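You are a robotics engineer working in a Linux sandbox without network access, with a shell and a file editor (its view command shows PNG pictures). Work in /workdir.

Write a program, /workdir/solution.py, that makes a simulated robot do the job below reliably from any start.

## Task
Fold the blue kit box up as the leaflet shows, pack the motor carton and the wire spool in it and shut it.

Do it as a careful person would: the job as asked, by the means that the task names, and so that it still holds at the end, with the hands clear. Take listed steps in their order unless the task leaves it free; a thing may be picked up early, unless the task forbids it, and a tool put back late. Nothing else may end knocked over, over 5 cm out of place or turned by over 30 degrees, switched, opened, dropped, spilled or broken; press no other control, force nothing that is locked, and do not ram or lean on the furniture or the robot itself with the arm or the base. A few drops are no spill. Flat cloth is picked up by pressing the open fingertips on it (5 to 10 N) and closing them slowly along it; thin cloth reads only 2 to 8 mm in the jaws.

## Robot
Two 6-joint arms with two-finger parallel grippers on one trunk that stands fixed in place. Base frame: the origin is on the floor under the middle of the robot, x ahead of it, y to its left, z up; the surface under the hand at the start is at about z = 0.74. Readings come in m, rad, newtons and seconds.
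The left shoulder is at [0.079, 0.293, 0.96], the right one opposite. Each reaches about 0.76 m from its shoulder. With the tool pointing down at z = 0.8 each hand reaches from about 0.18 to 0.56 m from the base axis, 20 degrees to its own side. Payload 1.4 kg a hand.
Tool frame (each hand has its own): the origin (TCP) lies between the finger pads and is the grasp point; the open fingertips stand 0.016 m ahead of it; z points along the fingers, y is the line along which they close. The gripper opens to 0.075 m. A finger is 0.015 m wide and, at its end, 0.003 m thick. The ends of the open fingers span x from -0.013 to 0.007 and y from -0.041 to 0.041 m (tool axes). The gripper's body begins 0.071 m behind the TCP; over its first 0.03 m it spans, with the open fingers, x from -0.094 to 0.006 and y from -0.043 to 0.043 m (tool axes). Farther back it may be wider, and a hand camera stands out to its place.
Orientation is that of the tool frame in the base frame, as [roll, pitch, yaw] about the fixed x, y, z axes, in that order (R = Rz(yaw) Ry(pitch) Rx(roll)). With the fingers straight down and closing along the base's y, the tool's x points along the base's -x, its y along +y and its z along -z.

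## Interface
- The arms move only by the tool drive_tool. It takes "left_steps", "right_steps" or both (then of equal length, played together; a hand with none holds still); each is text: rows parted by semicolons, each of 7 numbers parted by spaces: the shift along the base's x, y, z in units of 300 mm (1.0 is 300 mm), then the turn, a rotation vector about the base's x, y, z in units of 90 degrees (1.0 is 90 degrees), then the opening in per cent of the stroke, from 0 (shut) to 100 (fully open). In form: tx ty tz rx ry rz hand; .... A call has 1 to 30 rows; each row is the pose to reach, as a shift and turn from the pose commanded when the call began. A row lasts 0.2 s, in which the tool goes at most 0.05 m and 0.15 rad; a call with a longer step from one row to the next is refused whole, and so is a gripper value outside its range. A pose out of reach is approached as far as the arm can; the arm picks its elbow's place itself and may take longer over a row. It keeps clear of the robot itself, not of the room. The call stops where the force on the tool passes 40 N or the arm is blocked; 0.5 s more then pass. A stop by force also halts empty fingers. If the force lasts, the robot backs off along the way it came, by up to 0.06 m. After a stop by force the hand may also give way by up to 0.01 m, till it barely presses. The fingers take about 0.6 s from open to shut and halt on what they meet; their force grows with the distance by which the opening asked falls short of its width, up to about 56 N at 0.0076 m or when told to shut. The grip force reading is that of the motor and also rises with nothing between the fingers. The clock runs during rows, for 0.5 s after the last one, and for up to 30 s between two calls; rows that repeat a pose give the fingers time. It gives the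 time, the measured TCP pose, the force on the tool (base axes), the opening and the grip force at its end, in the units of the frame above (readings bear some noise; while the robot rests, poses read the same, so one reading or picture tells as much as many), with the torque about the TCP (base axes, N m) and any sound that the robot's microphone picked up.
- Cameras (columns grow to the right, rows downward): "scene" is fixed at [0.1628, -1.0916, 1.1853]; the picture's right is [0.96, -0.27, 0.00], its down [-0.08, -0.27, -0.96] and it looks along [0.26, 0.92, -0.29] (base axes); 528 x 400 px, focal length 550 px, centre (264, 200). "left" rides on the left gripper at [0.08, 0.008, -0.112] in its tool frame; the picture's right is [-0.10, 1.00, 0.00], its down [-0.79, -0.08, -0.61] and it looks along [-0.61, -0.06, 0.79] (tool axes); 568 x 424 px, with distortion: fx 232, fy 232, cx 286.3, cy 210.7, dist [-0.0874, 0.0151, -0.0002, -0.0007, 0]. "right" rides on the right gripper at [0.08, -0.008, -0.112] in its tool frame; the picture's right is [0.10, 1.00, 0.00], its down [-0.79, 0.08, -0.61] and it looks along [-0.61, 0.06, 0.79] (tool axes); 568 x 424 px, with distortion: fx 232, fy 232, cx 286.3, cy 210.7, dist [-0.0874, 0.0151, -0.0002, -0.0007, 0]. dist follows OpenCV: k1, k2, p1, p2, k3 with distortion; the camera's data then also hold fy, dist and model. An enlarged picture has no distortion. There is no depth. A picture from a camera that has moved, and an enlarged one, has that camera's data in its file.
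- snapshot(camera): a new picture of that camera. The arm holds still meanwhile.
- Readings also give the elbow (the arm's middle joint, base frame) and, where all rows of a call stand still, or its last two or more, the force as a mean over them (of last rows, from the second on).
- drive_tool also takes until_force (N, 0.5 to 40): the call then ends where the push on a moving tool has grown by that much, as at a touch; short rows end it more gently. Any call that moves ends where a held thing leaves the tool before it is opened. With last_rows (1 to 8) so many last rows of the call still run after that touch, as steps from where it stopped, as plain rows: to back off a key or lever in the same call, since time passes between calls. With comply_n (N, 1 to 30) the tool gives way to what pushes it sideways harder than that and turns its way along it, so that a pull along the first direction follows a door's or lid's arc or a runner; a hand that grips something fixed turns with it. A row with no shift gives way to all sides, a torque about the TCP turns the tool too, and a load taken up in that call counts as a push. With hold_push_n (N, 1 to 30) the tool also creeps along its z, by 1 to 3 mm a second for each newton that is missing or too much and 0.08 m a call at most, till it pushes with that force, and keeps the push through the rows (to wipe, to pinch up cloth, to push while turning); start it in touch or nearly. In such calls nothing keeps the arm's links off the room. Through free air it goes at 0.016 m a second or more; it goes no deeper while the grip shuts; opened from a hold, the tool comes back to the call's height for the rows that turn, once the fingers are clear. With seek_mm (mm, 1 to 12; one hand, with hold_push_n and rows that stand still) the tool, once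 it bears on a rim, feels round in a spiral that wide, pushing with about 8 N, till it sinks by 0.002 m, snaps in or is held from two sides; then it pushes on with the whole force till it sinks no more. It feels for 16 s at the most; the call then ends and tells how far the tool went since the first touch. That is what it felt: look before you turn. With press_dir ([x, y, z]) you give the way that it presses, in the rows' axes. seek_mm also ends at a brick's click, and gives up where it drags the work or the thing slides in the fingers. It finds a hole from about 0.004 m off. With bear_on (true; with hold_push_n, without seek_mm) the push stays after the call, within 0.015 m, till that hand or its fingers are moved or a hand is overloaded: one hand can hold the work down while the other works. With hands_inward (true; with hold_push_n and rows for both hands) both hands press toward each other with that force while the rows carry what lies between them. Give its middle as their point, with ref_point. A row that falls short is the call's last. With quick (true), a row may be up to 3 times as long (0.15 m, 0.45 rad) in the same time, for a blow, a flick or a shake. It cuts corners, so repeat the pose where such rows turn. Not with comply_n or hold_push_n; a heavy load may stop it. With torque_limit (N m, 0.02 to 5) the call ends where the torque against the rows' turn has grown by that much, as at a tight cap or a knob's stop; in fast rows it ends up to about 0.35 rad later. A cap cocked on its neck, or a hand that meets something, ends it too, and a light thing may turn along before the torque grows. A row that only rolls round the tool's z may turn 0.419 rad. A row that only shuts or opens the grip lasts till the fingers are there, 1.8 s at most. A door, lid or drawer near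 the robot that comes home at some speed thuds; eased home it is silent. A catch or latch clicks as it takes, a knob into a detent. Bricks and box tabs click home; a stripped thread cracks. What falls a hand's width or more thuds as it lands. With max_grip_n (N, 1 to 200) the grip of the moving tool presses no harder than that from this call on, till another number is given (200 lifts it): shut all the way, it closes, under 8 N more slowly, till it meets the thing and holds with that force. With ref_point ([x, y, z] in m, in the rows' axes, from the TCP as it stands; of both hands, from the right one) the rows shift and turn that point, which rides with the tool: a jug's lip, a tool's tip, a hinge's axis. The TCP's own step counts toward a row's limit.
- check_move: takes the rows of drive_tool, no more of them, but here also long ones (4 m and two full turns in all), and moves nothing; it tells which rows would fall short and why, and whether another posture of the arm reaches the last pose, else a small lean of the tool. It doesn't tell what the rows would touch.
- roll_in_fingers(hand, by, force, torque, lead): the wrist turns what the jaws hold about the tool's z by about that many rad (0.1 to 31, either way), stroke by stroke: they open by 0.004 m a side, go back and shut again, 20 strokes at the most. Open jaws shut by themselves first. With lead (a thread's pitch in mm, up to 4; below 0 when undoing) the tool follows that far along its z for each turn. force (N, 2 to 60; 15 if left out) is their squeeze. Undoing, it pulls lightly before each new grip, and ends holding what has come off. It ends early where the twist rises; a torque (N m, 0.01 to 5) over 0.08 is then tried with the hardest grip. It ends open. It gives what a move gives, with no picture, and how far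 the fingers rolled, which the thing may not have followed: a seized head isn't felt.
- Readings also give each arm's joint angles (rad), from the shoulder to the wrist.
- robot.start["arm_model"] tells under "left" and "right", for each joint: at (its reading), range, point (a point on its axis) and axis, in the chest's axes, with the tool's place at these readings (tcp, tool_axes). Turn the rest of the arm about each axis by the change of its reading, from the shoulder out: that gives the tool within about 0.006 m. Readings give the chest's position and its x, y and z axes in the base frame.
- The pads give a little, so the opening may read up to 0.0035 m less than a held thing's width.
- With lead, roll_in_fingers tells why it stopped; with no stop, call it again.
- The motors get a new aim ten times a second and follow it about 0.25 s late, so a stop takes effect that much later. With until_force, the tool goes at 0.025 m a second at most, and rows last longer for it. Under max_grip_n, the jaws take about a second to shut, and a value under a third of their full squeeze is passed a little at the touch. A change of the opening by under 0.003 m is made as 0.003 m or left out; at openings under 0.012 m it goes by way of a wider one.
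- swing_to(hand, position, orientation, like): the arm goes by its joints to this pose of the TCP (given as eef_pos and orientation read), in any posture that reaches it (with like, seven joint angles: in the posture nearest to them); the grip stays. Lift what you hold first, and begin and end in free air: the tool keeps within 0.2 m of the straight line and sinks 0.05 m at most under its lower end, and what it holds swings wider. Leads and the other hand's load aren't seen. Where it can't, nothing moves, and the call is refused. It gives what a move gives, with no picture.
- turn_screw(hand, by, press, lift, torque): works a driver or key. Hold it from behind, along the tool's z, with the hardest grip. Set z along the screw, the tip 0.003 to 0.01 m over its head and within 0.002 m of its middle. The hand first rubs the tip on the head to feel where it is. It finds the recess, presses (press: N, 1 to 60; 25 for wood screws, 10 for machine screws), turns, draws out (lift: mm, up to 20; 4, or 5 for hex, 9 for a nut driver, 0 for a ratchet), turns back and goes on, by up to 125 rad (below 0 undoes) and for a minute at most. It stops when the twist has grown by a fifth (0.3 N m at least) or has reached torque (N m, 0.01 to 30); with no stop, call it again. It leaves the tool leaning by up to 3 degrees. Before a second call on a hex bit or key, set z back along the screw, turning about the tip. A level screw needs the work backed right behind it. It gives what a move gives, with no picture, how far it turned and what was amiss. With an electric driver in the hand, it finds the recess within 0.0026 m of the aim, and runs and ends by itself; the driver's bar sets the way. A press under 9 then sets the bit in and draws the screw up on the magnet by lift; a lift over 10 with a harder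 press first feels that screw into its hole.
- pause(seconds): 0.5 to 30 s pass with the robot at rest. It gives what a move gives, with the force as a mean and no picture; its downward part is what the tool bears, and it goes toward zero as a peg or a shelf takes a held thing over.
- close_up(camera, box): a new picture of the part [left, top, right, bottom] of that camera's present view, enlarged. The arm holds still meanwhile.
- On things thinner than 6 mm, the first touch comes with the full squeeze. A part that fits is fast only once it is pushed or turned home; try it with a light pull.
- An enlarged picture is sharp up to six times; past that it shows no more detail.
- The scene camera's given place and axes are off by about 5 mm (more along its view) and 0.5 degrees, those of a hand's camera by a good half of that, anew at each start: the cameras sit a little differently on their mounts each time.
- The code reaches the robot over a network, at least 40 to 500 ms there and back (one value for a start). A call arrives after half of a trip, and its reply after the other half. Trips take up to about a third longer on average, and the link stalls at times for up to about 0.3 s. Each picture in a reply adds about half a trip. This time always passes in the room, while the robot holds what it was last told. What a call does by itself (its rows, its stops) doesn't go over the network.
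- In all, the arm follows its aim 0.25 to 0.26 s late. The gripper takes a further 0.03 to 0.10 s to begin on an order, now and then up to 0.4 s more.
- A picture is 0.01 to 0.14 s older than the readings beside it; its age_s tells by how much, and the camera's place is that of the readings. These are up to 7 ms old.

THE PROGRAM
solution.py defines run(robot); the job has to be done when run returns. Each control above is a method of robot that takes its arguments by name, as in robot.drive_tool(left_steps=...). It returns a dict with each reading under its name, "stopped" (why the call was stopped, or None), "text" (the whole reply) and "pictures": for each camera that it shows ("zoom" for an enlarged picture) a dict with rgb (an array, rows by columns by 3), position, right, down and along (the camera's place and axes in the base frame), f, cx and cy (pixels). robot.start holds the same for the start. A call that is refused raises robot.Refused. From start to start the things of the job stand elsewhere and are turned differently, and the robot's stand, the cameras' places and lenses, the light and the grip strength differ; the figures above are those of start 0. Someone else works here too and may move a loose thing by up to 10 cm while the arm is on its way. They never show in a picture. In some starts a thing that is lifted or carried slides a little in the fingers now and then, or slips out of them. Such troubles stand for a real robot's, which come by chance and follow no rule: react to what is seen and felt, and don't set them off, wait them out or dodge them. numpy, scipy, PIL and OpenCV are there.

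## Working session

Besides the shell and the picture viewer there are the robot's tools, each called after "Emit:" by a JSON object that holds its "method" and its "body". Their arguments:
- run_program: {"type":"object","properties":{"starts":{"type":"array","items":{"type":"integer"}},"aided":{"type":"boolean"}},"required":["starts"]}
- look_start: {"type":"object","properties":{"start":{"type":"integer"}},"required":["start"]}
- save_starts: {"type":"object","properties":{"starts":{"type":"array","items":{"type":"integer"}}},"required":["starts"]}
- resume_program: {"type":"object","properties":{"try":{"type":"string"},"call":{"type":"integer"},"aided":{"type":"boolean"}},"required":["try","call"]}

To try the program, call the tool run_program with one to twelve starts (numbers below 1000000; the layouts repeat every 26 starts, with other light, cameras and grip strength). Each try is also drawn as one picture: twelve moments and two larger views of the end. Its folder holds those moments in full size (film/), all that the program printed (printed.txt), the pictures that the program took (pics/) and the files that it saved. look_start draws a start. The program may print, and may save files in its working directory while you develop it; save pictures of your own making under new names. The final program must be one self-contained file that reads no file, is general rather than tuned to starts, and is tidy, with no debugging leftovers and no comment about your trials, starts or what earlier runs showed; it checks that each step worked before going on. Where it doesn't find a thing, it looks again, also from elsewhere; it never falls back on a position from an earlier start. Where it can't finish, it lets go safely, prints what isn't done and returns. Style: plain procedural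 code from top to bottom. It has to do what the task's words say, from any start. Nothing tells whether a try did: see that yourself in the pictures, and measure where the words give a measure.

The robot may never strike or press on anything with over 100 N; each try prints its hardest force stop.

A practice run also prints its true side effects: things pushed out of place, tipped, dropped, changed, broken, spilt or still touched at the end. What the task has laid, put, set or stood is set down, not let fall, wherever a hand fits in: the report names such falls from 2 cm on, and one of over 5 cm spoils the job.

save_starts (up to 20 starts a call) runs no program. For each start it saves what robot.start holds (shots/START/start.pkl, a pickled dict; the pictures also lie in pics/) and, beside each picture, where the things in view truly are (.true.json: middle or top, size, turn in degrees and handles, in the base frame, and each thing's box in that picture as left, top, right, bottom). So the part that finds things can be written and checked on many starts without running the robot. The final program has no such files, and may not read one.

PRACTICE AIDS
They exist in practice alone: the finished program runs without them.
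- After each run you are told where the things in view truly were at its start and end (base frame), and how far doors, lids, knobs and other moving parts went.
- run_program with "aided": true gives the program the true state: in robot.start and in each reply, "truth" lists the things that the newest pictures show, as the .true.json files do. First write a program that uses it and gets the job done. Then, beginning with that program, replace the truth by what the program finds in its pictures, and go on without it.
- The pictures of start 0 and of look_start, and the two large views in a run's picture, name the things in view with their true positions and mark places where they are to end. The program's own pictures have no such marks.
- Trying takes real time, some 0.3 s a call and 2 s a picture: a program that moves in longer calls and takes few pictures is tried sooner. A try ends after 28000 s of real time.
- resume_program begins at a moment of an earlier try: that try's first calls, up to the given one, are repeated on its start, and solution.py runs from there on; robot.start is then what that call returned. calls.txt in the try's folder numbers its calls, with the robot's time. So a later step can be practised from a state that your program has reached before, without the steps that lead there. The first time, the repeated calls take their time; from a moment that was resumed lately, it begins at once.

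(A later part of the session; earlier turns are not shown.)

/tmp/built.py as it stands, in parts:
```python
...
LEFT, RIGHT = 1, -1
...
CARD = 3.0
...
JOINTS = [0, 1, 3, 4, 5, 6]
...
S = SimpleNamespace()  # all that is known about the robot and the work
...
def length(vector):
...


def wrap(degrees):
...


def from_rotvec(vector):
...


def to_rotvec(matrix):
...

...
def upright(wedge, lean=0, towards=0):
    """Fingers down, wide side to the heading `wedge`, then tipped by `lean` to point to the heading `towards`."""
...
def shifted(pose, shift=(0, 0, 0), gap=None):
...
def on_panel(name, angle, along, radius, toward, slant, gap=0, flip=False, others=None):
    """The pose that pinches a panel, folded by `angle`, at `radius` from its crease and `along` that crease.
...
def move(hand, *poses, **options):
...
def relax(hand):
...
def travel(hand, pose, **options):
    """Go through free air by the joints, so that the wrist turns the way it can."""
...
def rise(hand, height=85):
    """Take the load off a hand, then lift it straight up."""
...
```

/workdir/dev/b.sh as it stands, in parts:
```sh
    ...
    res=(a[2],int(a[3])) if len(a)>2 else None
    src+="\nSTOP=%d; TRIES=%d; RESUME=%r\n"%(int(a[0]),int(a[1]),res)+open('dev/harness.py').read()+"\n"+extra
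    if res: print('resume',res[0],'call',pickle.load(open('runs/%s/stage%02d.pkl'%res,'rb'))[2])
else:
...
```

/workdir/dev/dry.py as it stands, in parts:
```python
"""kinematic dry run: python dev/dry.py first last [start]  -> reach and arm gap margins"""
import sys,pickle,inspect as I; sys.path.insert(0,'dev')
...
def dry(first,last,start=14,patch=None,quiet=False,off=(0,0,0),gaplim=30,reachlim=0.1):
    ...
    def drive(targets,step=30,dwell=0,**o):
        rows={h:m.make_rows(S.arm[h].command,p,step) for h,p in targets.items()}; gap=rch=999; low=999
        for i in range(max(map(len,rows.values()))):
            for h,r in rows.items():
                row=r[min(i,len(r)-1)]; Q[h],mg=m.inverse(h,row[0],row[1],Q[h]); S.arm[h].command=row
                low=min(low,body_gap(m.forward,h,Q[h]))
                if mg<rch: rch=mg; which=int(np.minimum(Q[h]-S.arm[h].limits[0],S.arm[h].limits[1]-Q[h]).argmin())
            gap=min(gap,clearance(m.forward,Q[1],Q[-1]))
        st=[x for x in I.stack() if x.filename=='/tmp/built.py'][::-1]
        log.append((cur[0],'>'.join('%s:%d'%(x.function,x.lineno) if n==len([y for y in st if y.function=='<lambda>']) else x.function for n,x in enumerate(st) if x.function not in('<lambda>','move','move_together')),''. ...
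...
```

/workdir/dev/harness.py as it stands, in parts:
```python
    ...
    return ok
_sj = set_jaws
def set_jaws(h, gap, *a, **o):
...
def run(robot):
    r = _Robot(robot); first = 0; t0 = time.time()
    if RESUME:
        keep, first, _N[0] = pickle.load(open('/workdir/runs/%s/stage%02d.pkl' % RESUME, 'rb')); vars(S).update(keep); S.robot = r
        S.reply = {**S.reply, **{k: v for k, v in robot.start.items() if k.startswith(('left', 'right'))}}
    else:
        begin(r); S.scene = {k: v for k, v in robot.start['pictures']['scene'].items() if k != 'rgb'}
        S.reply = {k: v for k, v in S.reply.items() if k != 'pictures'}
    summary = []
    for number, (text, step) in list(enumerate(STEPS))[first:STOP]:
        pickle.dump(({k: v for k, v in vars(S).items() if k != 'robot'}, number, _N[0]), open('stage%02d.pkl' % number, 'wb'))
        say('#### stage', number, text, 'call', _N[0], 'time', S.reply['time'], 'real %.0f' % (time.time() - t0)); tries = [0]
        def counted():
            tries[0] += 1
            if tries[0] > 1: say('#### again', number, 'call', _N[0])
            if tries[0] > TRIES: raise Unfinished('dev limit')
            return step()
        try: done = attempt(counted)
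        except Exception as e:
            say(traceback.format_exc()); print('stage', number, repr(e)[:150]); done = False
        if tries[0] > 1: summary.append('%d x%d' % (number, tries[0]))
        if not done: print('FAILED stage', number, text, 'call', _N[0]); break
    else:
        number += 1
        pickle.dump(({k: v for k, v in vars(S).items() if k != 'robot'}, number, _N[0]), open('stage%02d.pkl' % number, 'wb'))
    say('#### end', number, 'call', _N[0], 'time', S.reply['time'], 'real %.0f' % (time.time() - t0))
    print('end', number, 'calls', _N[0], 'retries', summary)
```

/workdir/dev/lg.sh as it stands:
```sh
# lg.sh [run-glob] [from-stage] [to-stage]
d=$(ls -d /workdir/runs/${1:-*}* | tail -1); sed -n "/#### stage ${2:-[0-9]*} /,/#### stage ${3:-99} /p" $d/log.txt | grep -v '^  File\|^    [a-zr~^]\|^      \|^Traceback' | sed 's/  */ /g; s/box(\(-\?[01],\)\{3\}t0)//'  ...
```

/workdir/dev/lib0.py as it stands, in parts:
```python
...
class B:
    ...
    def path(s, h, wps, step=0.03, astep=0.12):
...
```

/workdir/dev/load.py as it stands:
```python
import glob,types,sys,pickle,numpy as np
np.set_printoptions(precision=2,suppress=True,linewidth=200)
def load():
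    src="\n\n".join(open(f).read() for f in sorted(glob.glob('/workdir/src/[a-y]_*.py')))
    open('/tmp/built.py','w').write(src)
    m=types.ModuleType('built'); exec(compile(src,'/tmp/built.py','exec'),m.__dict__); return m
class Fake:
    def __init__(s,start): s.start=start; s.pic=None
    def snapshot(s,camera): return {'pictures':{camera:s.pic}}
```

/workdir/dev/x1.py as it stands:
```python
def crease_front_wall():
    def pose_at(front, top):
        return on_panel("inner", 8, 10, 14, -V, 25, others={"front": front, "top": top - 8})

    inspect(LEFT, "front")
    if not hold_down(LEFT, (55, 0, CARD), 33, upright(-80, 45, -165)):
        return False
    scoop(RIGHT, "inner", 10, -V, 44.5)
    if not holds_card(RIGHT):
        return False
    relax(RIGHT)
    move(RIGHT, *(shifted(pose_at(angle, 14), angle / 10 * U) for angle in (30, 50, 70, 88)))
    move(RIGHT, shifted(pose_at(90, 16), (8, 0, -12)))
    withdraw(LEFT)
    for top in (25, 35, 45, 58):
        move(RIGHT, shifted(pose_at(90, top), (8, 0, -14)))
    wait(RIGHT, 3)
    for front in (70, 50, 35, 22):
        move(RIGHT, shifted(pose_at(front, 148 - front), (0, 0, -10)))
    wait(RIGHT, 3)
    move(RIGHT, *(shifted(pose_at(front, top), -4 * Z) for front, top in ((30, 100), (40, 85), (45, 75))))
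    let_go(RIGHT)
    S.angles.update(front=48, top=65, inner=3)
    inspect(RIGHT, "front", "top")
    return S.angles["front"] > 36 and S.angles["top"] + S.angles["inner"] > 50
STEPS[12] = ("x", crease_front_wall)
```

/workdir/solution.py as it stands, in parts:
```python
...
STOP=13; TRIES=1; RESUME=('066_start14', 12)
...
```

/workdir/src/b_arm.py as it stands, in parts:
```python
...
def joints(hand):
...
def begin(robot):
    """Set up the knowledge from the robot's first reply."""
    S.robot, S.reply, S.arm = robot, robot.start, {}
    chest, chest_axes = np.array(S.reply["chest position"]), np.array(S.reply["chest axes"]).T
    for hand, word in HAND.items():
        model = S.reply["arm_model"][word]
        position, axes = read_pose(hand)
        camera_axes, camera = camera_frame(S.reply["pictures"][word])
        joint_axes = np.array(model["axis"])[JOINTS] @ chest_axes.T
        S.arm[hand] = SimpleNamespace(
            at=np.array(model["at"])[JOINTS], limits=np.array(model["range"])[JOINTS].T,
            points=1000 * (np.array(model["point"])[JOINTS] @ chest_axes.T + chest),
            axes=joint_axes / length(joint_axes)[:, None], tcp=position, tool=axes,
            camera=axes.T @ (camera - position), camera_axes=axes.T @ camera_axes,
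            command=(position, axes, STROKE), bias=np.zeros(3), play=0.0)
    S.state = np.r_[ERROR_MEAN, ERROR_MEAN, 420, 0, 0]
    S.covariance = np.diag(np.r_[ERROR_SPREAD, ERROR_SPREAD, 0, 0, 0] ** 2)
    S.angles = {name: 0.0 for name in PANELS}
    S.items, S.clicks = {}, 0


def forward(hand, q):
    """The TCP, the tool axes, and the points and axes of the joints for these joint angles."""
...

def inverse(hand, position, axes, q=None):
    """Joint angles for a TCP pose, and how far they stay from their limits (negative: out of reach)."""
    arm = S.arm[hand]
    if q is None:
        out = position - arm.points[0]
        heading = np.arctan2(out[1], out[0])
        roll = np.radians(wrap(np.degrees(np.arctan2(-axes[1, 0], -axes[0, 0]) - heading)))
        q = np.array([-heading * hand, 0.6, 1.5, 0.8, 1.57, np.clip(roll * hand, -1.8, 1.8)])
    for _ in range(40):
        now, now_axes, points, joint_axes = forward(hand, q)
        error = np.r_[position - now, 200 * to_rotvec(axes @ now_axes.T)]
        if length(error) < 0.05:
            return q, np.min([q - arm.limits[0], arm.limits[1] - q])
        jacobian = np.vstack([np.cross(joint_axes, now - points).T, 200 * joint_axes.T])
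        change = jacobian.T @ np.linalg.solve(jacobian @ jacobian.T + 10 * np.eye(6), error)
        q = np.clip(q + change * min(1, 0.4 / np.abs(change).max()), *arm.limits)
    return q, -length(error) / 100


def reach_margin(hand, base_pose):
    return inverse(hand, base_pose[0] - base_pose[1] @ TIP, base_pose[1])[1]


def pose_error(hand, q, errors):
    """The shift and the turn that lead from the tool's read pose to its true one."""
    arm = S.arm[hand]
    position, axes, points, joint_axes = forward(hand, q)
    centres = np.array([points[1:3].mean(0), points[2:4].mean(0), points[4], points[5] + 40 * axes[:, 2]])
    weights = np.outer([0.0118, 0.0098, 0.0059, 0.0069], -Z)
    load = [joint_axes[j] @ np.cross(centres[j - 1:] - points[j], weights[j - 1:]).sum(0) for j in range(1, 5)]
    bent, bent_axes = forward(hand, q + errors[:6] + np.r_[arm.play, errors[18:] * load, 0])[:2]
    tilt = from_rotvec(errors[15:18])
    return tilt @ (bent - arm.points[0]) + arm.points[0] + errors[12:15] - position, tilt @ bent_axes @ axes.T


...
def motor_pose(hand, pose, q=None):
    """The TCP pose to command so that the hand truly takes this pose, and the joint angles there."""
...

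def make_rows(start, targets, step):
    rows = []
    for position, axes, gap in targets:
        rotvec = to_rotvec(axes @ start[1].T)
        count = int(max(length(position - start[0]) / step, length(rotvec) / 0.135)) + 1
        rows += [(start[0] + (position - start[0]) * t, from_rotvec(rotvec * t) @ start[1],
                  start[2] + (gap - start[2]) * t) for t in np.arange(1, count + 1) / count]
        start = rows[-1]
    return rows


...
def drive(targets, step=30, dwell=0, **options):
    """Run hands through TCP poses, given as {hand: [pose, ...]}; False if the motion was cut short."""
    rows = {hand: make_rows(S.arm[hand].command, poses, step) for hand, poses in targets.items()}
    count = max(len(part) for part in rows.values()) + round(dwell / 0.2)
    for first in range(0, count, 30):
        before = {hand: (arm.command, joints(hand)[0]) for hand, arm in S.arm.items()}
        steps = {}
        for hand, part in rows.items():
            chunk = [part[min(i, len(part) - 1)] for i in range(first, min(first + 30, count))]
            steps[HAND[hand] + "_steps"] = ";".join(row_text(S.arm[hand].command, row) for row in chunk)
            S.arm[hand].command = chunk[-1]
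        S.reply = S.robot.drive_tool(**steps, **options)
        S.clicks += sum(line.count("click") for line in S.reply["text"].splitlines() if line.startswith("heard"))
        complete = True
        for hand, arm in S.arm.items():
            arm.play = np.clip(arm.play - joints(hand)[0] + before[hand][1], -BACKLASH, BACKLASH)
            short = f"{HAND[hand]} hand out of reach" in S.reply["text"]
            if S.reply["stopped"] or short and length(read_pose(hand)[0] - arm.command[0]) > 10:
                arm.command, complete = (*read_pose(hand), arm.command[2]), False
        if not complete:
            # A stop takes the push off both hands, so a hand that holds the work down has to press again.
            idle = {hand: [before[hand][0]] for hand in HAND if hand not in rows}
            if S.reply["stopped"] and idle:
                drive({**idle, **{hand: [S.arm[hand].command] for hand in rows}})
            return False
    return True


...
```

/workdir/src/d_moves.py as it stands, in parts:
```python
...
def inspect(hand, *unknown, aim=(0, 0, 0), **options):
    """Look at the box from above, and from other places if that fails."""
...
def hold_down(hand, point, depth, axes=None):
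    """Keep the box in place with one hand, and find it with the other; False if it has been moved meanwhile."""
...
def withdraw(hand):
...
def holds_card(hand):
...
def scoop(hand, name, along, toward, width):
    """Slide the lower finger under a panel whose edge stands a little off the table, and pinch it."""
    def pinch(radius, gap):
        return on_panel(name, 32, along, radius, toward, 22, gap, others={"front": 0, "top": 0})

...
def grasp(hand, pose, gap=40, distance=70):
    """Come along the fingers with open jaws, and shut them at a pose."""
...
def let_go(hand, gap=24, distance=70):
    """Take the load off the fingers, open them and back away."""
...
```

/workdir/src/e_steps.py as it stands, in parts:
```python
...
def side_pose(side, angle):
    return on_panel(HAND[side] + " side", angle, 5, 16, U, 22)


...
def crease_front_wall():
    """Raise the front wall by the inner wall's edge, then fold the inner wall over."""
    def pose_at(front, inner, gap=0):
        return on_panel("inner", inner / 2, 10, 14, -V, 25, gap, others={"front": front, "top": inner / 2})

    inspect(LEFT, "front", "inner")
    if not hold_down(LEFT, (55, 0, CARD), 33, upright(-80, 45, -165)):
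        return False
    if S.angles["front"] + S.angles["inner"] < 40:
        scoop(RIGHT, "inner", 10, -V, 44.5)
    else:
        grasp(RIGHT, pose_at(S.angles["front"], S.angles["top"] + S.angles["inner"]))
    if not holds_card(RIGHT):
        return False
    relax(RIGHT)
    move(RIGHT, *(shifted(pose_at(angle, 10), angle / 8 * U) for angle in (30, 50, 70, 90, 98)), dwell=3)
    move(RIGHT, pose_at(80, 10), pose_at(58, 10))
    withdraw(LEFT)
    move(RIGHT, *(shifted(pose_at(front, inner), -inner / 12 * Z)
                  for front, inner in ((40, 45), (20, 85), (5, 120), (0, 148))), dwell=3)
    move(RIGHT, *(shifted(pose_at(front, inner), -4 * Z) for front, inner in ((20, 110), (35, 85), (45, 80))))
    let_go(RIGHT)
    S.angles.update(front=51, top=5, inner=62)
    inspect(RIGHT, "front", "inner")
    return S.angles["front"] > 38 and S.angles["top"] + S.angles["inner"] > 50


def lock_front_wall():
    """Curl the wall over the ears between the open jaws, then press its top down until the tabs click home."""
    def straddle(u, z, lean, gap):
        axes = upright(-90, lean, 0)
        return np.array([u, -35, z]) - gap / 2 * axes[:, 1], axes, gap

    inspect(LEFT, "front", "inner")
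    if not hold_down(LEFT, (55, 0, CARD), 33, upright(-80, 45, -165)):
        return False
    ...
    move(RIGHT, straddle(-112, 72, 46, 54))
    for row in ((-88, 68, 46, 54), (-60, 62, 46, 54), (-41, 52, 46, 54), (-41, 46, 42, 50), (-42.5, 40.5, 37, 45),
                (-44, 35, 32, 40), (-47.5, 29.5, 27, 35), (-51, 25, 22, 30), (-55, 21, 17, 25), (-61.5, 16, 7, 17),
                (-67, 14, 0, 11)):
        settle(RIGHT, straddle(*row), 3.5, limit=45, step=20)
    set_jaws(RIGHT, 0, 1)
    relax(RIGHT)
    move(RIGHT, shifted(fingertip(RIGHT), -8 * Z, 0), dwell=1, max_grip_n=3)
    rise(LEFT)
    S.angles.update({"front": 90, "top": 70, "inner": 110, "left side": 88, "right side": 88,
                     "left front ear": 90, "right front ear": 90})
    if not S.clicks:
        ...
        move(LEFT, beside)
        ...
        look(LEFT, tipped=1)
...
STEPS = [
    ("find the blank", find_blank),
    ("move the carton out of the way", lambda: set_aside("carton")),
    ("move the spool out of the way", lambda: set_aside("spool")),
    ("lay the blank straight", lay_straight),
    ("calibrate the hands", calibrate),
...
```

Emit:
{"method": "resume_program", "body": {"try": "066_start14", "call": 252, "aided": true}}

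```text
start 14: the program ran to its end; ended at 487 s after 36 calls; force stops 0; side effects: kit box inner is still touched; picture: runs/067_start14/film.png
truly, at the start (base frame, m): blue kit box middle [0.386, -0.01, 0.741], turned -99.0 degrees; motor carton middle [0.458, 0.267, 0.754], turned 42.0 degrees; blue kit box inside top [0.388, -0.01, 0.743], turned -99.0 degrees; wire spool middle [0.478, -0.206, 0.753], turned -111.0 degrees; blue kit box left front ear middle [0.304, 0.112, 0.741], turned to -0.0 degrees (shut 90.0, open 0.0); blue kit box left side middle [0.403, 0.097, 0.741], turned to 0.0 degrees (shut 90.0, open 0.0); blue kit box left back ear middle [0.499, 0.081, 0.741], turned to 0.0 degrees (shut 90.0, open 0.0); blue kit box front wall middle [0.289, 0.005, 0.741], turned to -0.0 degrees (shut 90.0, open 0.0); blue kit box wall top middle [0.264, 0.009, 0.741], turned to -0.0 degrees (shut 90.0, open 0.0); blue kit box inner wall middle [0.24, 0.013, 0.741], turned to -0.0 degrees (shut 90.0, open 0.0); blue kit box back wall middle [0.483, -0.026, 0.741], turned to -0.0 degrees (shut 90.0, open 0.0); blue kit box left lid wing middle [0.593, 0.056, 0.741], turned to 0.0 degrees (shut 90.0, open 0.0); blue kit box right front ear middle [0.27, -0.101, 0.741], turned to -0.0 degrees (shut 90.0, open 0.0); blue kit box right side middle [0.369, -0.117, 0.741], turned to 0.0 degrees (shut 90.0, open 0.0); blue kit box lid middle [0.575, -0.04, 0.741], turned to 0.0 degrees (shut 90.0, open 0.0); blue kit box right back ear middle [0.465, -0.132, 0.741], turned to 0.0 degrees (shut 90.0, open 0.0)
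truly, at the end (base frame, m): blue kit box middle [0.359, 0.022, 0.76], turned 2.0 degrees; motor carton middle [0.448, 0.401, 0.754], turned 13.0 degrees; blue kit box inside top [0.359, 0.024, 0.762], turned 2.0 degrees; wire spool middle [0.451, -0.372, 0.753], turned -133.0 degrees; blue kit box inner wall middle [0.371, -0.1, 0.807], turned to -1.4 degrees (shut 90.0, open 0.0); blue kit box wall top middle [0.367, -0.093, 0.784], turned to 47.2 degrees (shut 90.0, open 0.0); blue kit box front wall middle [0.364, -0.073, 0.771], turned to 27.3 degrees (shut 90.0, open 0.0); blue kit box left front ear middle [0.305, -0.053, 0.793], turned to 90.5 degrees (shut 90.0, open 0.0); blue kit box right front ear middle [0.426, -0.047, 0.775], turned to 91.4 degrees (shut 90.0, open 0.0); blue kit box lid flap middle [0.346, 0.302, 0.759], turned to 0.1 degrees (shut 90.0, open 0.0); blue kit box left side middle [0.275, 0.019, 0.795], turned to 86.7 degrees (shut 90.0, open 0.0); blue kit box lid middle [0.35, 0.213, 0.759], turned to -0.0 degrees (shut 90.0, open 0.0); blue kit box left lid wing middle [0.253, 0.212, 0.774], turned to 1.2 degrees (shut 90.0, open 0.0); blue kit box right side middle [0.449, 0.026, 0.768], turned to 84.6 degrees (shut 90.0, open 0.0); blue kit box right lid wing middle [0.447, 0.22, 0.744], turned to 0.5 degrees (shut 90.0, open 0.0); blue kit box left back ear middle [0.267, 0.116, 0.795], turned to -10.3 degrees (shut 90.0, open 0.0)
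truly, parts that move: blue kit box left front ear turns from 90 (shut) to 0 (open) degrees: -0 at the start, -10.3 to 156.2 on the way, 90.5 at the end; blue kit box left side turns from 90 (shut) to 0 (open) degrees: 0 at the start, 0 to 88.9 on the way, 86.7 at the end; blue kit box left back ear turns from 90 (shut) to 0 (open) degrees: 0 at the start, -10.4 to 0 on the way, -10.3 at the end; blue kit box front wall turns from 90 (shut) to 0 (open) degrees: -0 at the start, -0 to 90.7 on the way, 27.3 at the end; blue kit box wall top turns from 90 (shut) to 0 (open) degrees: -0 at the start, -0 to 116.6 on the way, 47.2 at the end; blue kit box inner wall turns from 90 (shut) to 0 (open) degrees: -0 at the start, -1.4 to 14.7 on the way, -1.4 at the end; blue kit box back wall turns from 90 (shut) to 0 (open) degrees: -0 at the start, -2.5 to 0.3 on the way, -0 at the end; blue kit box left lid wing turns from 90 (shut) to 0 (open) degrees: 0 at the start, 0 to 1.3 on the way, 1.2 at the end
end 13 calls 288 retries []
```

```bash
cd /workdir; sh dev/lg.sh | tail -24
```

```text
 266 r -131 10 25 > -134 9 26 F-3,1,2 g45  
 267 r -131 10 25 > -133 9 25 b3,1,0 F-3,-1,0 g45  
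 268 r -138 10 9 > -134 9 17 F1,0,2 g2  top=9 fr=11 in=10 
 269 r -66 10 65 > -76 15 62 F-5,1,-0 g2 box(-0,2,-2,t1) fr=84 in=8 
 270 r -64 10 53 > -70 13 61 F-4,1,4 g2 box(-0,2,-1,t0) fr=90 
 271 l 52 -4 85 > 50 -2 82 F1,-1,-2 g0 box(4,2,-0,t0) 
 272 l travel 317 95 150 > 317 91 150 box(4,3,-0,t0) 
 273 r -61 10 50 > -63 12 60 F-4,1,2 g2 box(6,3,1,t0) top=13 in=12 
 274 r -58 10 48 > -60 11 59 F-5,3,3 g2 box(6,3,1,t0) top=20 in=15 
 275 r -55 10 46 > -57 11 58 F3,-2,0 g2 box(7,2,1,t0) top=30 
 ! 276 right hand out of reach, approached as far as the arm can: row 2 (row 2: joint 4 at its end (1 is at the shoulder); short by 0.005 m and 0.105 rad)
 276 r -52 10 42 > -56 10 56 F-3,1,3 g2 box(7,2,2,t0) top=36 CUT REACH -1.11 
 ! 278 right hand out of reach, approached as far as the arm can: row 1 (row 1: joint 4 at its end (1 is at the shoulder); short by 0.01 m and 0.052 rad)
 278 r -75 10 44 > -65 10 54 F1,-0,4 g2 box(5,4,3,t0) top=49 fr=82 CUT REACH -0.28 
 279 r -88 10 36 > -86 9 41 F-0,-1,4 g2 box(5,4,3,t0) top=92 fr=47 in=11 REACH 0.01 
 280 r -95 10 28 > -96 9 30 F4,-3,4 g2 box(4,4,3,t0) top=112 fr=27 feR=93 
 281 r -100 10 19 > -98 9 27 F7,-1,5 g2 box(3,4,3,t0) feL=95 top=116 sL=89 fr=23 feR=96 sR=87 
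 283 r -98 10 46 > -104 10 35 F4,-3,0 g2 box(-0,2,1,t0) feL=91 top=92 sL=87 fr=25 in=4 feR=92 sR=85 
 284 r -104 10 35 > -107 10 30 F-3,2,2 g2  top=99 fr=19 
 285 r jaws 24 > 24.1  top=79 fr=31 in=2
 286 r -71 39 89 > -75 38 73 F-0,0,-2 g24 box(6,7,-2,t0) top=68 fr=40 
 287 r travel -87 62 106 > -87 62 89 box(41,54,5,t9) top=47 fr=27 in=-1 
LOOK 288 r 51/0.16? 198/0.56 ok [365.5 34.2 92.8] err [ 6. 11.7 0.5] top 96/47 sL 99/87 fr 37/27 in 3/-1 sR 74/85 beL -1/-10 wR -6/0 cpu1.4
#### end 13 call 288 time 487.0 real 36
```

```bash
cd /workdir; python - <<'P'
p='src/b_arm.py'; s=open(p).read()
old=s[s.index("def inverse("):s.index("def pose_error(")]
new='''def inverse(hand, position, axes, q=None):
    """Joint angles for a TCP pose, and how far they stay from their limits; out of reach, the tool's turn gives way."""
    arm = S.arm[hand]
    if q is None:
        out = position - arm.points[0]
        heading = np.arctan2(out[1], out[0])
        roll = np.radians(wrap(np.degrees(np.arctan2(-axes[1, 0], -axes[0, 0]) - heading)))
        q = np.array([-heading * hand, 0.6, 1.5, 0.8, 1.57, np.clip(roll * hand, -1.8, 1.8)])
    for _ in range(40):
        now, now_axes, points, joint_axes = forward(hand, q)
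        error = np.r_[position - now, 60 * to_rotvec(axes @ now_axes.T)]
        jacobian = np.vstack([np.cross(joint_axes, now - points).T, 60 * joint_axes.T])
        for _ in range(2):
            change = jacobian.T @ np.linalg.solve(jacobian @ jacobian.T + 10 * np.eye(6), error)
            jacobian[:, ((q <= arm.limits[0]) & (change < 0)) | ((q >= arm.limits[1]) & (change > 0))] = 0
        if np.abs(change).max() < 1e-4:
            break
        q = np.clip(q + change * min(1, 0.4 / np.abs(change).max()), *arm.limits)
    return q, np.min([q - arm.limits[0], arm.limits[1] - q]) - length(error) / 60


'''
s=s.replace(old,new)
s=s.replace('limits=np.array(model["range"])[JOINTS].T,','limits=np.array(model["range"])[JOINTS].T + [[0.025], [-0.025]],')
s=s.replace('''def make_rows(start, targets, step):
    rows = []
''','''def make_rows(hand, targets, step):
    """Short steps from the commanded pose through the targets, each of them within the arm's reach."""
    start, q, rows = S.arm[hand].command, joints(hand), []
''')
s=s.replace('''        rows += [(start[0] + (position - start[0]) * t, from_rotvec(rotvec * t) @ start[1],
                  start[2] + (gap - start[2]) * t) for t in np.arange(1, count + 1) / count]
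        start = rows[-1]
''','''        for t in np.arange(1, count + 1) / count:
            q = inverse(hand, start[0] + (position - start[0]) * t, from_rotvec(rotvec * t) @ start[1], q)[0]
            rows.append((*forward(hand, q)[:2], start[2] + (gap - start[2]) * t))
        start = rows[-1]
''')
s=s.replace("make_rows(S.arm[hand].command, poses, step)","make_rows(hand, poses, step)")
open(p,'w').write(s)
p='dev/dry.py'; s=open(p).read()
s=s.replace("m.make_rows(S.arm[h].command,p,step)","m.make_rows(h,p,step)").replace("gap=rch=999; low=999","gap=low=999; rch=min(m.inverse(h,*p[:2],m.inverse(h,*rows[h][-1][:2],Q[h])[0] if p is ps[-1] else None)[1] for h,ps in targets.items() for p in ps); which=9").replace("if mg<rch:","if mg<rch+0.001 or mg<0.001:").replace(" rch=mg; which"," rch=min(mg,rch); which")
open(p,'w').write(s)
P
grep -n reach_margin src/*.py; time python dev/dry.py 5 25 | uniq; cat > /tmp/t.py <<'P'
import sys; sys.path.insert(0,'dev')
from dry import *
m,log=dry(5,12,quiet=True); S=m.S; U,V,Z=m.U,m.V,m.Z
for sl in (22,30,38):
  print(sl,[(f,t,round(m.inverse(-1,*m.motor_pose(-1,m.shifted(m.on_panel("inner", 8, 10, 14, -V, sl, others={"front": f, "top": t - 8}),(8*(f>80),0,-12)))[0][:2])[1],2)) for f,t in ((0,32),(90,35),(90,45),(90,58),(70,70),(50,95),(22,126))])
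P
python /tmp/t.py | sed 's/np.float64//g'
```

```text
5 fold_right_side:1046>overfold r  REACH 0.08 j3 
6 fold_left_side:1062>overfold l  REACH 0.08 j3 
8 square_side:1077>grasp>settle r GAP 20  
8 square_side:1077>grasp>set_jaws r GAP 26  
9 fold_front_ear:1103>roll_flap>grasp>settle l   BODY 4
9 fold_front_ear:1103>roll_flap>grasp>set_jaws l   BODY 4
9 fold_front_ear:1103>roll_flap>overfold l   BODY 15
10 fold_front_ear:1103>roll_flap>grasp>settle r   BODY 8
10 fold_front_ear:1103>roll_flap>grasp>set_jaws r   BODY 8
10 fold_front_ear:1103>roll_flap>overfold r   BODY 19
13 lock_front_wall:1187 l   BODY 19
13 lock_front_wall:1188>travel l GAP 9  BODY 24
13 lock_front_wall:1190>press>travel l GAP 14  
13 lock_front_wall:1190>press l GAP 28  
13 lock_front_wall:1196>rise l GAP 28  
13 lock_front_wall:1197 l   BODY 19
15 fold_back_ear:1211>roll_flap>grasp>travel l  REACH 0.04 j3 
15 fold_back_ear:1211>roll_flap>overfold>let_go l  REACH 0.06 j3 
17 fold_wing:1250>roll_flap>grasp>travel l  REACH -0.06 j5 
17 fold_wing:1250>roll_flap>grasp>settle l  REACH 0.04 j5 BODY 11
17 fold_wing:1250>roll_flap>grasp>set_jaws l   BODY 11
18 fold_wing:1250>roll_flap>overfold l  REACH 0.01 j5 
19 fold_lid_flap:1268 l  REACH -0.01 j3 
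24 shut_lid:1330 l GAP 19  
22 [(0, 32, (0.6)), (90, 35, (0.38)), (90, 45, (0.1)), (90, 58, (-0.13)), (70, 70, (0.08)), (50, 95, (0.01)), (22, 126, (0.01))]
30 [(0, 32, (0.43)), (90, 35, (0.58)), (90, 45, (0.32)), (90, 58, (-0.04)), (70, 70, (0.3)), (50, 95, (0.23)), (22, 126, (0.24))]
38 [(0, 32, (0.09)), (90, 35, (0.65)), (90, 45, (0.54)), (90, 58, (0.14)), (70, 70, (0.5)), (50, 95, (0.45)), (22, 126, (0.41))]
real	0m12.968s
user	0m12.821s
sys	0m0.158s
```

```bash
cd /workdir; python - <<'P'
p='src/d_moves.py'; s=open(p).read()
s=s.replace("radius, toward, 22, gap, others","radius, toward, 25, gap, others")
open(p,'w').write(s)
p='src/e_steps.py'; s=open(p).read()
s=s.replace('angle, 5, 16, U, 22)','angle, 5, 16, U, 25)')
old=s[s.index("def crease_front_wall"):s.index("def lock_front_wall")]
new='''def crease_front_wall():
    """Raise the front wall by the inner wall's edge; with the wall against the sides, its top's crease gives next."""
    def pose_at(front, top):
        return on_panel("inner", 8, 10, 14, -V, 30, others={"front": front, "top": top - 8})

    inspect(LEFT, "front", "top")
    if not hold_down(LEFT, (55, 0, CARD), 33, upright(-80, 45, -165)):
        return False
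    if S.angles["front"] + S.angles["top"] < 40:
        scoop(RIGHT, "inner", 10, -V, 44.5)
    else:
        grasp(RIGHT, pose_at(S.angles["front"], S.angles["top"]))
    if not holds_card(RIGHT):
        return False
    relax(RIGHT)
    move(RIGHT, *(shifted(pose_at(angle, 14), angle / 10 * U) for angle in (30, 50, 70, 88)),
         shifted(pose_at(90, 16), (8, 0, -12)))
    withdraw(LEFT)
    move(RIGHT, *(shifted(pose_at(90, top), (8, 0, -14)) for top in (25, 35, 46)), dwell=2)
    move(RIGHT, *(shifted(pose_at(front, top), -10 * Z) for front, top in ((70, 70), (50, 95), (35, 112), (22, 126))),
         dwell=3)
    move(RIGHT, *(shifted(pose_at(front, top), -4 * Z) for front, top in ((30, 100), (40, 80), (42, 72))))
    let_go(RIGHT)
    S.angles.update(front=42, top=66, inner=2)
    inspect(RIGHT, "front", "top")
    return S.angles["front"] > 32 and S.angles["top"] + S.angles["inner"] > 50


'''
s=s.replace(old,new)
s=s.replace('''    inspect(LEFT, "front", "inner")
    if not hold_down(LEFT, (55, 0, CARD), 33, upright(-80, 45, -165)):
        return False
    travel(RIGHT, straddle''','''    inspect(LEFT)
    if not hold_down(LEFT, (55, 0, CARD), 33, upright(-80, 45, -165)):
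        return False
    travel(RIGHT, straddle''')
s=s.replace('''    rise(LEFT)
    S.angles.update({"front": 90, "top": 70''','''    if DEVSTOP: return True
    rise(LEFT)
    S.angles.update({"front": 90, "top": 70''')
open(p,'w').write(s)
P
echo "DEVSTOP=1" > dev/x1.py; sh dev/b.sh 14 1 066_start14 12 dev/x1.py
```

```text
resume 066_start14 call 252
```

Emit:
{"method": "resume_program", "body": {"try": "066_start14", "call": 252, "aided": true}}

```text
start 14: the program ran to its end; ended at 536 s after 75 calls; force stops 0; side effects: kit box is still touched; kit box front is still touched; kit box inner is still touched; picture: runs/068_start14/film.png
truly, at the start (base frame, m): blue kit box middle [0.386, -0.01, 0.741], turned -99.0 degrees; motor carton middle [0.458, 0.267, 0.754], turned 42.0 degrees; blue kit box inside top [0.388, -0.01, 0.743], turned -99.0 degrees; wire spool middle [0.478, -0.206, 0.753], turned -111.0 degrees; blue kit box left front ear middle [0.304, 0.112, 0.741], turned to -0.0 degrees (shut 90.0, open 0.0); blue kit box left side middle [0.403, 0.097, 0.741], turned to 0.0 degrees (shut 90.0, open 0.0); blue kit box left back ear middle [0.499, 0.081, 0.741], turned to 0.0 degrees (shut 90.0, open 0.0); blue kit box front wall middle [0.289, 0.005, 0.741], turned to -0.0 degrees (shut 90.0, open 0.0); blue kit box wall top middle [0.264, 0.009, 0.741], turned to -0.0 degrees (shut 90.0, open 0.0); blue kit box inner wall middle [0.24, 0.013, 0.741], turned to -0.0 degrees (shut 90.0, open 0.0); blue kit box back wall middle [0.483, -0.026, 0.741], turned to -0.0 degrees (shut 90.0, open 0.0); blue kit box left lid wing middle [0.593, 0.056, 0.741], turned to 0.0 degrees (shut 90.0, open 0.0); blue kit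 box right front ear middle [0.27, -0.101, 0.741], turned to -0.0 degrees (shut 90.0, open 0.0); blue kit box right side middle [0.369, -0.117, 0.741], turned to 0.0 degrees (shut 90.0, open 0.0); blue kit box lid middle [0.575, -0.04, 0.741], turned to 0.0 degrees (shut 90.0, open 0.0); blue kit box right back ear middle [0.465, -0.132, 0.741], turned to 0.0 degrees (shut 90.0, open 0.0)
truly, at the end (base frame, m): blue kit box middle [0.402, -0.028, 0.741], turned -3.0 degrees; motor carton middle [0.448, 0.401, 0.754], turned 13.0 degrees; blue kit box inside top [0.402, -0.027, 0.743], turned -3.0 degrees; wire spool middle [0.451, -0.372, 0.753], turned -133.0 degrees; blue kit box right front ear middle [0.456, -0.105, 0.763], turned to 89.5 degrees (shut 90.0, open 0.0); blue kit box wall top middle [0.397, -0.102, 0.784], turned to 94.4 degrees (shut 90.0, open 0.0); blue kit box front wall middle [0.397, -0.105, 0.763], turned to 88.5 degrees (shut 90.0, open 0.0); blue kit box inner wall middle [0.398, -0.091, 0.765], turned to 64.4 degrees (shut 90.0, open 0.0); blue kit box back wall middle [0.408, 0.07, 0.742], turned to 0.1 degrees (shut 90.0, open 0.0); blue kit box right side middle [0.488, -0.034, 0.763], turned to 90.1 degrees (shut 90.0, open 0.0); blue kit box left front ear middle [0.338, -0.098, 0.763], turned to 89.5 degrees (shut 90.0, open 0.0); blue kit box right back ear middle [0.495, 0.064, 0.763], turned to -3.8 degrees (shut 90.0, open 0.0); blue kit box left back ear middle [0.317, 0.074, 0.763], turned to -10.3 degrees (shut 90.0, open 0.0); blue kit box left side middle [0.315, -0.023, 0.763], turned to 90.2 degrees (shut 90.0, open 0.0); blue kit box lid middle [0.413, 0.162, 0.742], turned to -0.1 degrees (shut 90.0, open 0.0);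 blue kit box right lid wing middle [0.511, 0.159, 0.742], turned to 0.5 degrees (shut 90.0, open 0.0)
truly, parts that move: blue kit box left front ear turns from 90 (shut) to 0 (open) degrees: -0 at the start, -0 to 97.6 on the way, 89.5 at the end; blue kit box left side turns from 90 (shut) to 0 (open) degrees: 0 at the start, 0 to 90.6 on the way, 90.2 at the end; blue kit box left back ear turns from 90 (shut) to 0 (open) degrees: 0 at the start, -10.3 to 0 on the way, -10.3 at the end; blue kit box front wall turns from 90 (shut) to 0 (open) degrees: -0 at the start, -0 to 90.9 on the way, 88.5 at the end; blue kit box wall top turns from 90 (shut) to 0 (open) degrees: -0 at the start, -0 to 98.2 on the way, 94.4 at the end; blue kit box inner wall turns from 90 (shut) to 0 (open) degrees: -0 at the start, -0 to 64.4 on the way, 64.4 at the end; blue kit box back wall turns from 90 (shut) to 0 (open) degrees: -0 at the start, -0 to 0.1 on the way, 0.1 at the end; blue kit box left lid wing turns from 90 (shut) to 0 (open) degrees: 0 at the start, 0 to 1.2 on the way, 1.2 at the end
end 14 calls 327 retries []
```

```bash
cd /workdir; sh dev/lg.sh | sed -n '/-138 10/,$p'
```

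```text
 270 r -138 10 9 > -133 9 15 F2,-0,2 g2  top=9 fr=11 in=10 
 271 r -64 10 53 > -72 13 59 F-5,1,4 g2 box(2,1,-1,t0) fr=86 
 272 l 52 -4 85 > 51 -3 81 F-0,1,-0 g0 box(4,-0,-0,t0) 
 273 l travel 317 95 150 > 316 98 150 box(5,-0,-0,t0) 
 274 r -55 10 46 > -57 10 56 F-2,0,2 g2 box(8,2,2,t0) top=30 fr=91 in=15 
 275 r -100 10 19 > -101 7 48 F0,2,7 g2 box(-27,2,5,t0) top=69 fr=73 in=10 
 276 r -101 10 45 > -111 10 53 F-0,-0,2 g2 box(-22,3,2,t0) top=53 fr=60 in=4 
 277 r -111 10 53 > -113 11 53 F-4,2,1 g2 box(-23,4,2,t0) 
 278 r jaws 24 > 24.1 box(-21,4,2,t0) top=41 in=2
 279 r -84 45 107 > -86 45 105 F1,-0,-1 g24 box(-12,11,-1,t0) top=37 fr=51 
 280 r travel -87 62 106 > -87 63 107 box(-12,11,-1,t0) 
LOOK 281 r 337/0.86 ok [400.8 -33.2 86.2] err [ 0.3 -0.6 -0. ] top 113/37 fr 51/51 cpu0.8
#### stage 13 roll the front wall over and lock it call 281 time 480.5 real 33
 282 l travel 80 71 106 > 86 68 105  
LOOK 283 l 342/0.73 ok [400.1 -33.4 86.2] err [-0.4 -0.8 -0.1] feL 95/90 top 111/37 fr 47/51 cpu0.2
 284 l travel 55 0 78 > 54 3 76  
 285 l 55 0 12 > 53 0 13 F0,-0,1 g0  
 286 l 55 0 -5 > 52 -2 5 b2,-0,0 F0,1,2 g0  
 287 l 55 0 -17 > 50 -3 3 b5,2,0 F2,2,6 g0  
 288 l 55 0 -30 > 50 -3 2 b11,6,0 F1,1,8 g0  
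 289 r travel -89 60 106 > -89 60 107  
LOOK 290 r 242/0.81 ok [400.6 -33.3 86.2] err [ 0.1 0.3 -0. ] feL 97/90 top 112/37 cpu0.2
 291 r travel -149 -35 101 > -147 -33 104  
 292 r -131 -35 53 > -133 -37 56 F0,-0,2 g54  
 293 r -107 -35 49 > -108 -37 53 F-1,-0,1 g54  top=39 fr=63 
 294 r -107 -35 49 > -107 -35 49 b2,2,-4 F-0,-1,1 g54  fr=65 
 295 r -79 -35 43 > -78 -35 44 b2,2,-4 F-2,3,2 g54  top=45 fr=87 
 296 r -60 -35 33 > -61 -35 36 b2,2,-4 F-2,-2,1 g54  feL=95 top=64 fr=91 in=7 feR=96 
 297 r -60 -35 33 > -60 -35 34 b3,2,-7 F-2,1,3 g54  top=67 in=9 
 298 r -60 -35 29 > -58 -35 32 b3,2,-7 F-4,1,3 g50  top=72 in=10 sR=86 
 299 r -60 -35 27 > -58 -36 31 b3,2,-7 F-2,0,3 g46  feL=98 top=79 feR=98 
 300 r -60 -35 27 > -58 -36 29 b1,3,-11 F-1,0,3 g45  feL=96 top=84 sL=88 fr=88 feR=96 sR=88 
 301 r -60 -35 27 > -57 -36 29 b-1,4,-13 F-2,2,5 g45  
 302 r -60 -35 27 > -58 -36 29 b-4,4,-15 F-1,-1,5 g45  
 ! 303 stopped in row 1 (right hand): the held thing left the tool; the commanded pose is now the measured one
 304 r -61 -35 24 > -59 -37 30 b-4,4,-15 F-0,0,2 g41 box(3,-1,1,t0) feL=90 top=92 in=7 feR=90 CUT 
 305 r -61 -35 24 > -58 -37 22 b-6,6,-21 F-0,-3,6 g41 box(3,-1,1,t0) feL=93 top=98 sL=90 fr=91 in=12 feR=94 sR=91 
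 306 r -61 -35 24 > -58 -37 22 b-8,8,-18 F-1,-3,5 g41 box(3,-1,1,t0) 
 307 r -61 -35 24 > -58 -37 22 b-11,10,-15 F0,-3,3 g41 box(3,-1,1,t0) 
 ! 308 stopped in row 1 (right hand): the held thing left the tool; the commanded pose is now the measured one
 309 r -63 -35 22 > -56 -39 28 b-13,12,-13 F0,0,2 g35 box(7,-1,1,t0) feL=91 top=96 feR=91 CUT 
 310 r -63 -35 22 > -59 -39 24 b-19,16,-19 F5,-5,3 g35 box(7,-1,1,t0) top=98 in=17 
 311 r -63 -35 22 > -59 -38 23 b-23,19,-21 F5,-3,5 g35 box(7,-1,1,t0) feL=90 feR=90 
 312 r -63 -35 22 > -60 -38 23 b-26,22,-22 F5,-3,5 g35 box(7,-1,1,t0) 
 313 r -65 -35 19 > -63 -38 22 b-29,24,-23 F4,-3,6 g29 box(6,-1,1,t0) in=30 
 314 r -65 -35 19 > -64 -37 22 b-29,25,-24 F3,-4,6 g29 box(6,-1,1,t0) in=32 
 315 r -65 -35 19 > -63 -37 22 b-28,25,-25 F3,-2,6 g29 box(6,-1,1,t0) 
 316 r -65 -35 19 > -63 -37 21 b-28,25,-25 F2,-1,7 g29 box(6,-1,1,t0) in=35 
 317 r -67 -35 17 > -65 -36 19 b-28,25,-25 F3,-1,7 g25 box(6,-1,1,t0) in=46 
 318 r -70 -35 15 > -66 -36 17 b-28,25,-25 F2,-3,8 g18 box(6,-1,1,t0) fr=89 in=59 
 319 r -70 -35 15 > -66 -35 17 b-29,24,-25 F0,0,10 g18 box(6,-1,1,t0) 
 320 r -70 -35 15 > -66 -36 17 b-30,22,-25 F4,-1,10 g18 box(6,-1,1,t0) 
 321 r -70 -35 15 > -66 -35 17 b-31,21,-25 F3,1,9 g18 box(6,-1,1,t0) 
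 322 r -72 -35 14 > -67 -36 18 b-32,20,-25 F2,1,12 g17 box(6,-1,1,t0) in=60 
 323 r -72 -35 14 > -67 -36 18 b-33,18,-25 F2,1,12 g17 box(6,-1,1,t0) 
 324 r -72 -35 14 > -67 -36 18 b-33,17,-25 F3,1,10 g17 box(6,-1,1,t0) top=96 
 325 r -72 -35 14 > -67 -36 18 b-34,16,-25 F2,3,11 g17 box(6,-1,1,t0) in=62 
 326 r jaws 0 > 16.9 box(6,-1,1,t0) 
 327 r -67 -36 10 > -65 -37 19 F-1,2,4 g18 box(6,-1,1,t0) top=94 in=64 
#### end 14 call 327 time 536.1 real 68
```

```bash
cd /workdir; python - <<'P'
p='src/e_steps.py'; s=open(p).read()
old=s[s.index("def crease_front_wall"):s.index("def lock_front_wall")]
new='''def crease_front_wall():
    """Raise the front wall by the inner wall's edge, then fold the inner wall over."""
    def pose_at(front, inner):
        return on_panel("inner", inner - 8, 10, 14, -V, 28, others={"front": front, "top": 8})

    inspect(LEFT, "front")
    if not hold_down(LEFT, (55, 0, CARD), 33, upright(-80, 45, -165)):
        return False
    if S.angles["front"] + S.angles["inner"] < 40:
        scoop(RIGHT, "inner", 10, -V, 44.5)
    else:
        grasp(RIGHT, pose_at(S.angles["front"], S.angles["top"] + S.angles["inner"]))
    if not holds_card(RIGHT):
        return False
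    relax(RIGHT)
    move(RIGHT, *(shifted(pose_at(angle, 12), angle / 7 * U) for angle in (30, 50, 70, 90, 98)), dwell=3)
    move(RIGHT, pose_at(80, 10), pose_at(58, 10), shifted(pose_at(40, 45), -5 * Z),
         shifted(pose_at(22, 80), (-4, 0, -10)))
    withdraw(LEFT)
    move(RIGHT, *(shifted(pose_at(front, inner), -14 * Z) for front, inner in ((10, 115), (4, 145))), dwell=3)
    move(RIGHT, *(shifted(pose_at(front, inner), -4 * Z) for front, inner in ((20, 110), (35, 85), (42, 78))))
    let_go(RIGHT)
    S.angles.update(front=45, top=2, inner=68)
    inspect(RIGHT, "front", "inner")
    return S.angles["front"] > 32 and S.angles["top"] + S.angles["inner"] > 50


'''
s=s.replace(old,new); open(p,'w').write(s)
p='dev/harness.py'; s=open(p).read()
s=s.replace("_sj = set_jaws","""_dr = drive; _CALLS = open('calls.pkl', 'wb')
def drive(*a, **o):
    ok = _dr(*a, **o); pickle.dump((_N[0], pickle.dumps({k: v for k, v in vars(S).items() if k != 'robot'})), _CALLS); _CALLS.flush(); return ok
_sj = set_jaws""")
s=s.replace("""    if RESUME:
        keep, first, _N[0] = pickle.load(open('/workdir/runs/%s/stage%02d.pkl' % RESUME, 'rb')); vars""","""    if RESUME:
        if RESUME[1] > 40:
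            f = open('/workdir/runs/%s/calls.pkl' % RESUME[0], 'rb')
            while _N[0] != RESUME[1]: _N[0], keep = pickle.load(f)
            keep = pickle.loads(keep); first = STOP - 1; STEPS[first] = ('exp', exp)
        else: keep, first, _N[0] = pickle.load(open('/workdir/runs/%s/stage%02d.pkl' % RESUME, 'rb'))
        vars""")
open(p,'w').write(s)
p='dev/b.sh'; s=open(p).read()
s=s.replace("if res: print(","if res and res[1]<=40: print(")
open(p,'w').write(s)
P
sh dev/b.sh 14 1 066_start14 12 dev/x1.py
```

```text
resume 066_start14 call 252
```

Emit:
{"method": "resume_program", "body": {"try": "066_start14", "call": 252, "aided": true}}

```text
start 14: the program ran to its end; ended at 531 s after 68 calls; force stops 0; side effects: kit box is still touched; kit box front is still touched; kit box roll is still touched; kit box inner is still touched; picture: runs/069_start14/film.png
truly, at the start (base frame, m): blue kit box middle [0.386, -0.01, 0.741], turned -99.0 degrees; motor carton middle [0.458, 0.267, 0.754], turned 42.0 degrees; blue kit box inside top [0.388, -0.01, 0.743], turned -99.0 degrees; wire spool middle [0.478, -0.206, 0.753], turned -111.0 degrees; blue kit box left front ear middle [0.304, 0.112, 0.741], turned to -0.0 degrees (shut 90.0, open 0.0); blue kit box left side middle [0.403, 0.097, 0.741], turned to 0.0 degrees (shut 90.0, open 0.0); blue kit box left back ear middle [0.499, 0.081, 0.741], turned to 0.0 degrees (shut 90.0, open 0.0); blue kit box front wall middle [0.289, 0.005, 0.741], turned to -0.0 degrees (shut 90.0, open 0.0); blue kit box wall top middle [0.264, 0.009, 0.741], turned to -0.0 degrees (shut 90.0, open 0.0); blue kit box inner wall middle [0.24, 0.013, 0.741], turned to -0.0 degrees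 (shut 90.0, open 0.0); blue kit box back wall middle [0.483, -0.026, 0.741], turned to -0.0 degrees (shut 90.0, open 0.0); blue kit box left lid wing middle [0.593, 0.056, 0.741], turned to 0.0 degrees (shut 90.0, open 0.0); blue kit box right front ear middle [0.27, -0.101, 0.741], turned to -0.0 degrees (shut 90.0, open 0.0); blue kit box right side middle [0.369, -0.117, 0.741], turned to 0.0 degrees (shut 90.0, open 0.0); blue kit box lid middle [0.575, -0.04, 0.741], turned to 0.0 degrees (shut 90.0, open 0.0); blue kit box right back ear middle [0.465, -0.132, 0.741], turned to 0.0 degrees (shut 90.0, open 0.0)
truly, at the end (base frame, m): blue kit box middle [0.405, 0.024, 0.741], turned 0.0 degrees; motor carton middle [0.448, 0.401, 0.754], turned 13.0 degrees; blue kit box inside top [0.405, 0.026, 0.743], turned 0.0 degrees; wire spool middle [0.451, -0.372, 0.753], turned -133.0 degrees; blue kit box inner wall middle [0.405, -0.096, 0.783], turned to 36.3 degrees (shut 90.0, open 0.0); blue kit box wall top middle [0.405, -0.095, 0.759], turned to 37.1 degrees (shut 90.0, open 0.0); blue kit box front wall middle [0.405, -0.073, 0.749], turned to 19.4 degrees (shut 90.0, open 0.0); blue kit box right front ear middle [0.469, -0.049, 0.768], turned to 90.8 degrees (shut 90.0, open 0.0); blue kit box back wall middle [0.404, 0.122, 0.741], turned to 0.0 degrees (shut 90.0, open 0.0); blue kit box right side middle [0.495, 0.024, 0.763], turned to 78.9 degrees (shut 90.0, open 0.0); blue kit box left side middle [0.317, 0.024, 0.763], turned to 86.5 degrees (shut 90.0, open 0.0); blue kit box left front ear middle [0.344, -0.049, 0.765], turned to 90.2 degrees (shut 90.0, open 0.0); blue kit box right back ear middle [0.497, 0.122, 0.762], turned to -5.0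 degrees (shut 90.0, open 0.0); blue kit box left back ear middle [0.312, 0.121, 0.763], turned to -10.3 degrees (shut 90.0, open 0.0); blue kit box lid middle [0.404, 0.215, 0.742], turned to -0.0 degrees (shut 90.0, open 0.0); blue kit box right lid wing middle [0.503, 0.218, 0.742], turned to 0.5 degrees (shut 90.0, open 0.0)
truly, parts that move: blue kit box left front ear turns from 90 (shut) to 0 (open) degrees: -0 at the start, -0 to 106.3 on the way, 90.2 at the end; blue kit box left side turns from 90 (shut) to 0 (open) degrees: 0 at the start, 0 to 92.2 on the way, 86.5 at the end; blue kit box left back ear turns from 90 (shut) to 0 (open) degrees: 0 at the start, -10.3 to 0 on the way, -10.3 at the end; blue kit box front wall turns from 90 (shut) to 0 (open) degrees: -0 at the start, -0 to 90.6 on the way, 19.4 at the end; blue kit box wall top turns from 90 (shut) to 0 (open) degrees: -0 at the start, -0 to 52.7 on the way, 37.1 at the end; blue kit box inner wall turns from 90 (shut) to 0 (open) degrees: -0 at the start, -0 to 112.8 on the way, 36.3 at the end; blue kit box back wall turns from 90 (shut) to 0 (open) degrees: -0 at the start, -0.3 to 1.6 on the way, 0 at the end; blue kit box left lid wing turns from 90 (shut) to 0 (open) degrees: 0 at the start, 0 to 1.2 on the way, 1.2 at the end
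end 14 calls 320 retries []
```

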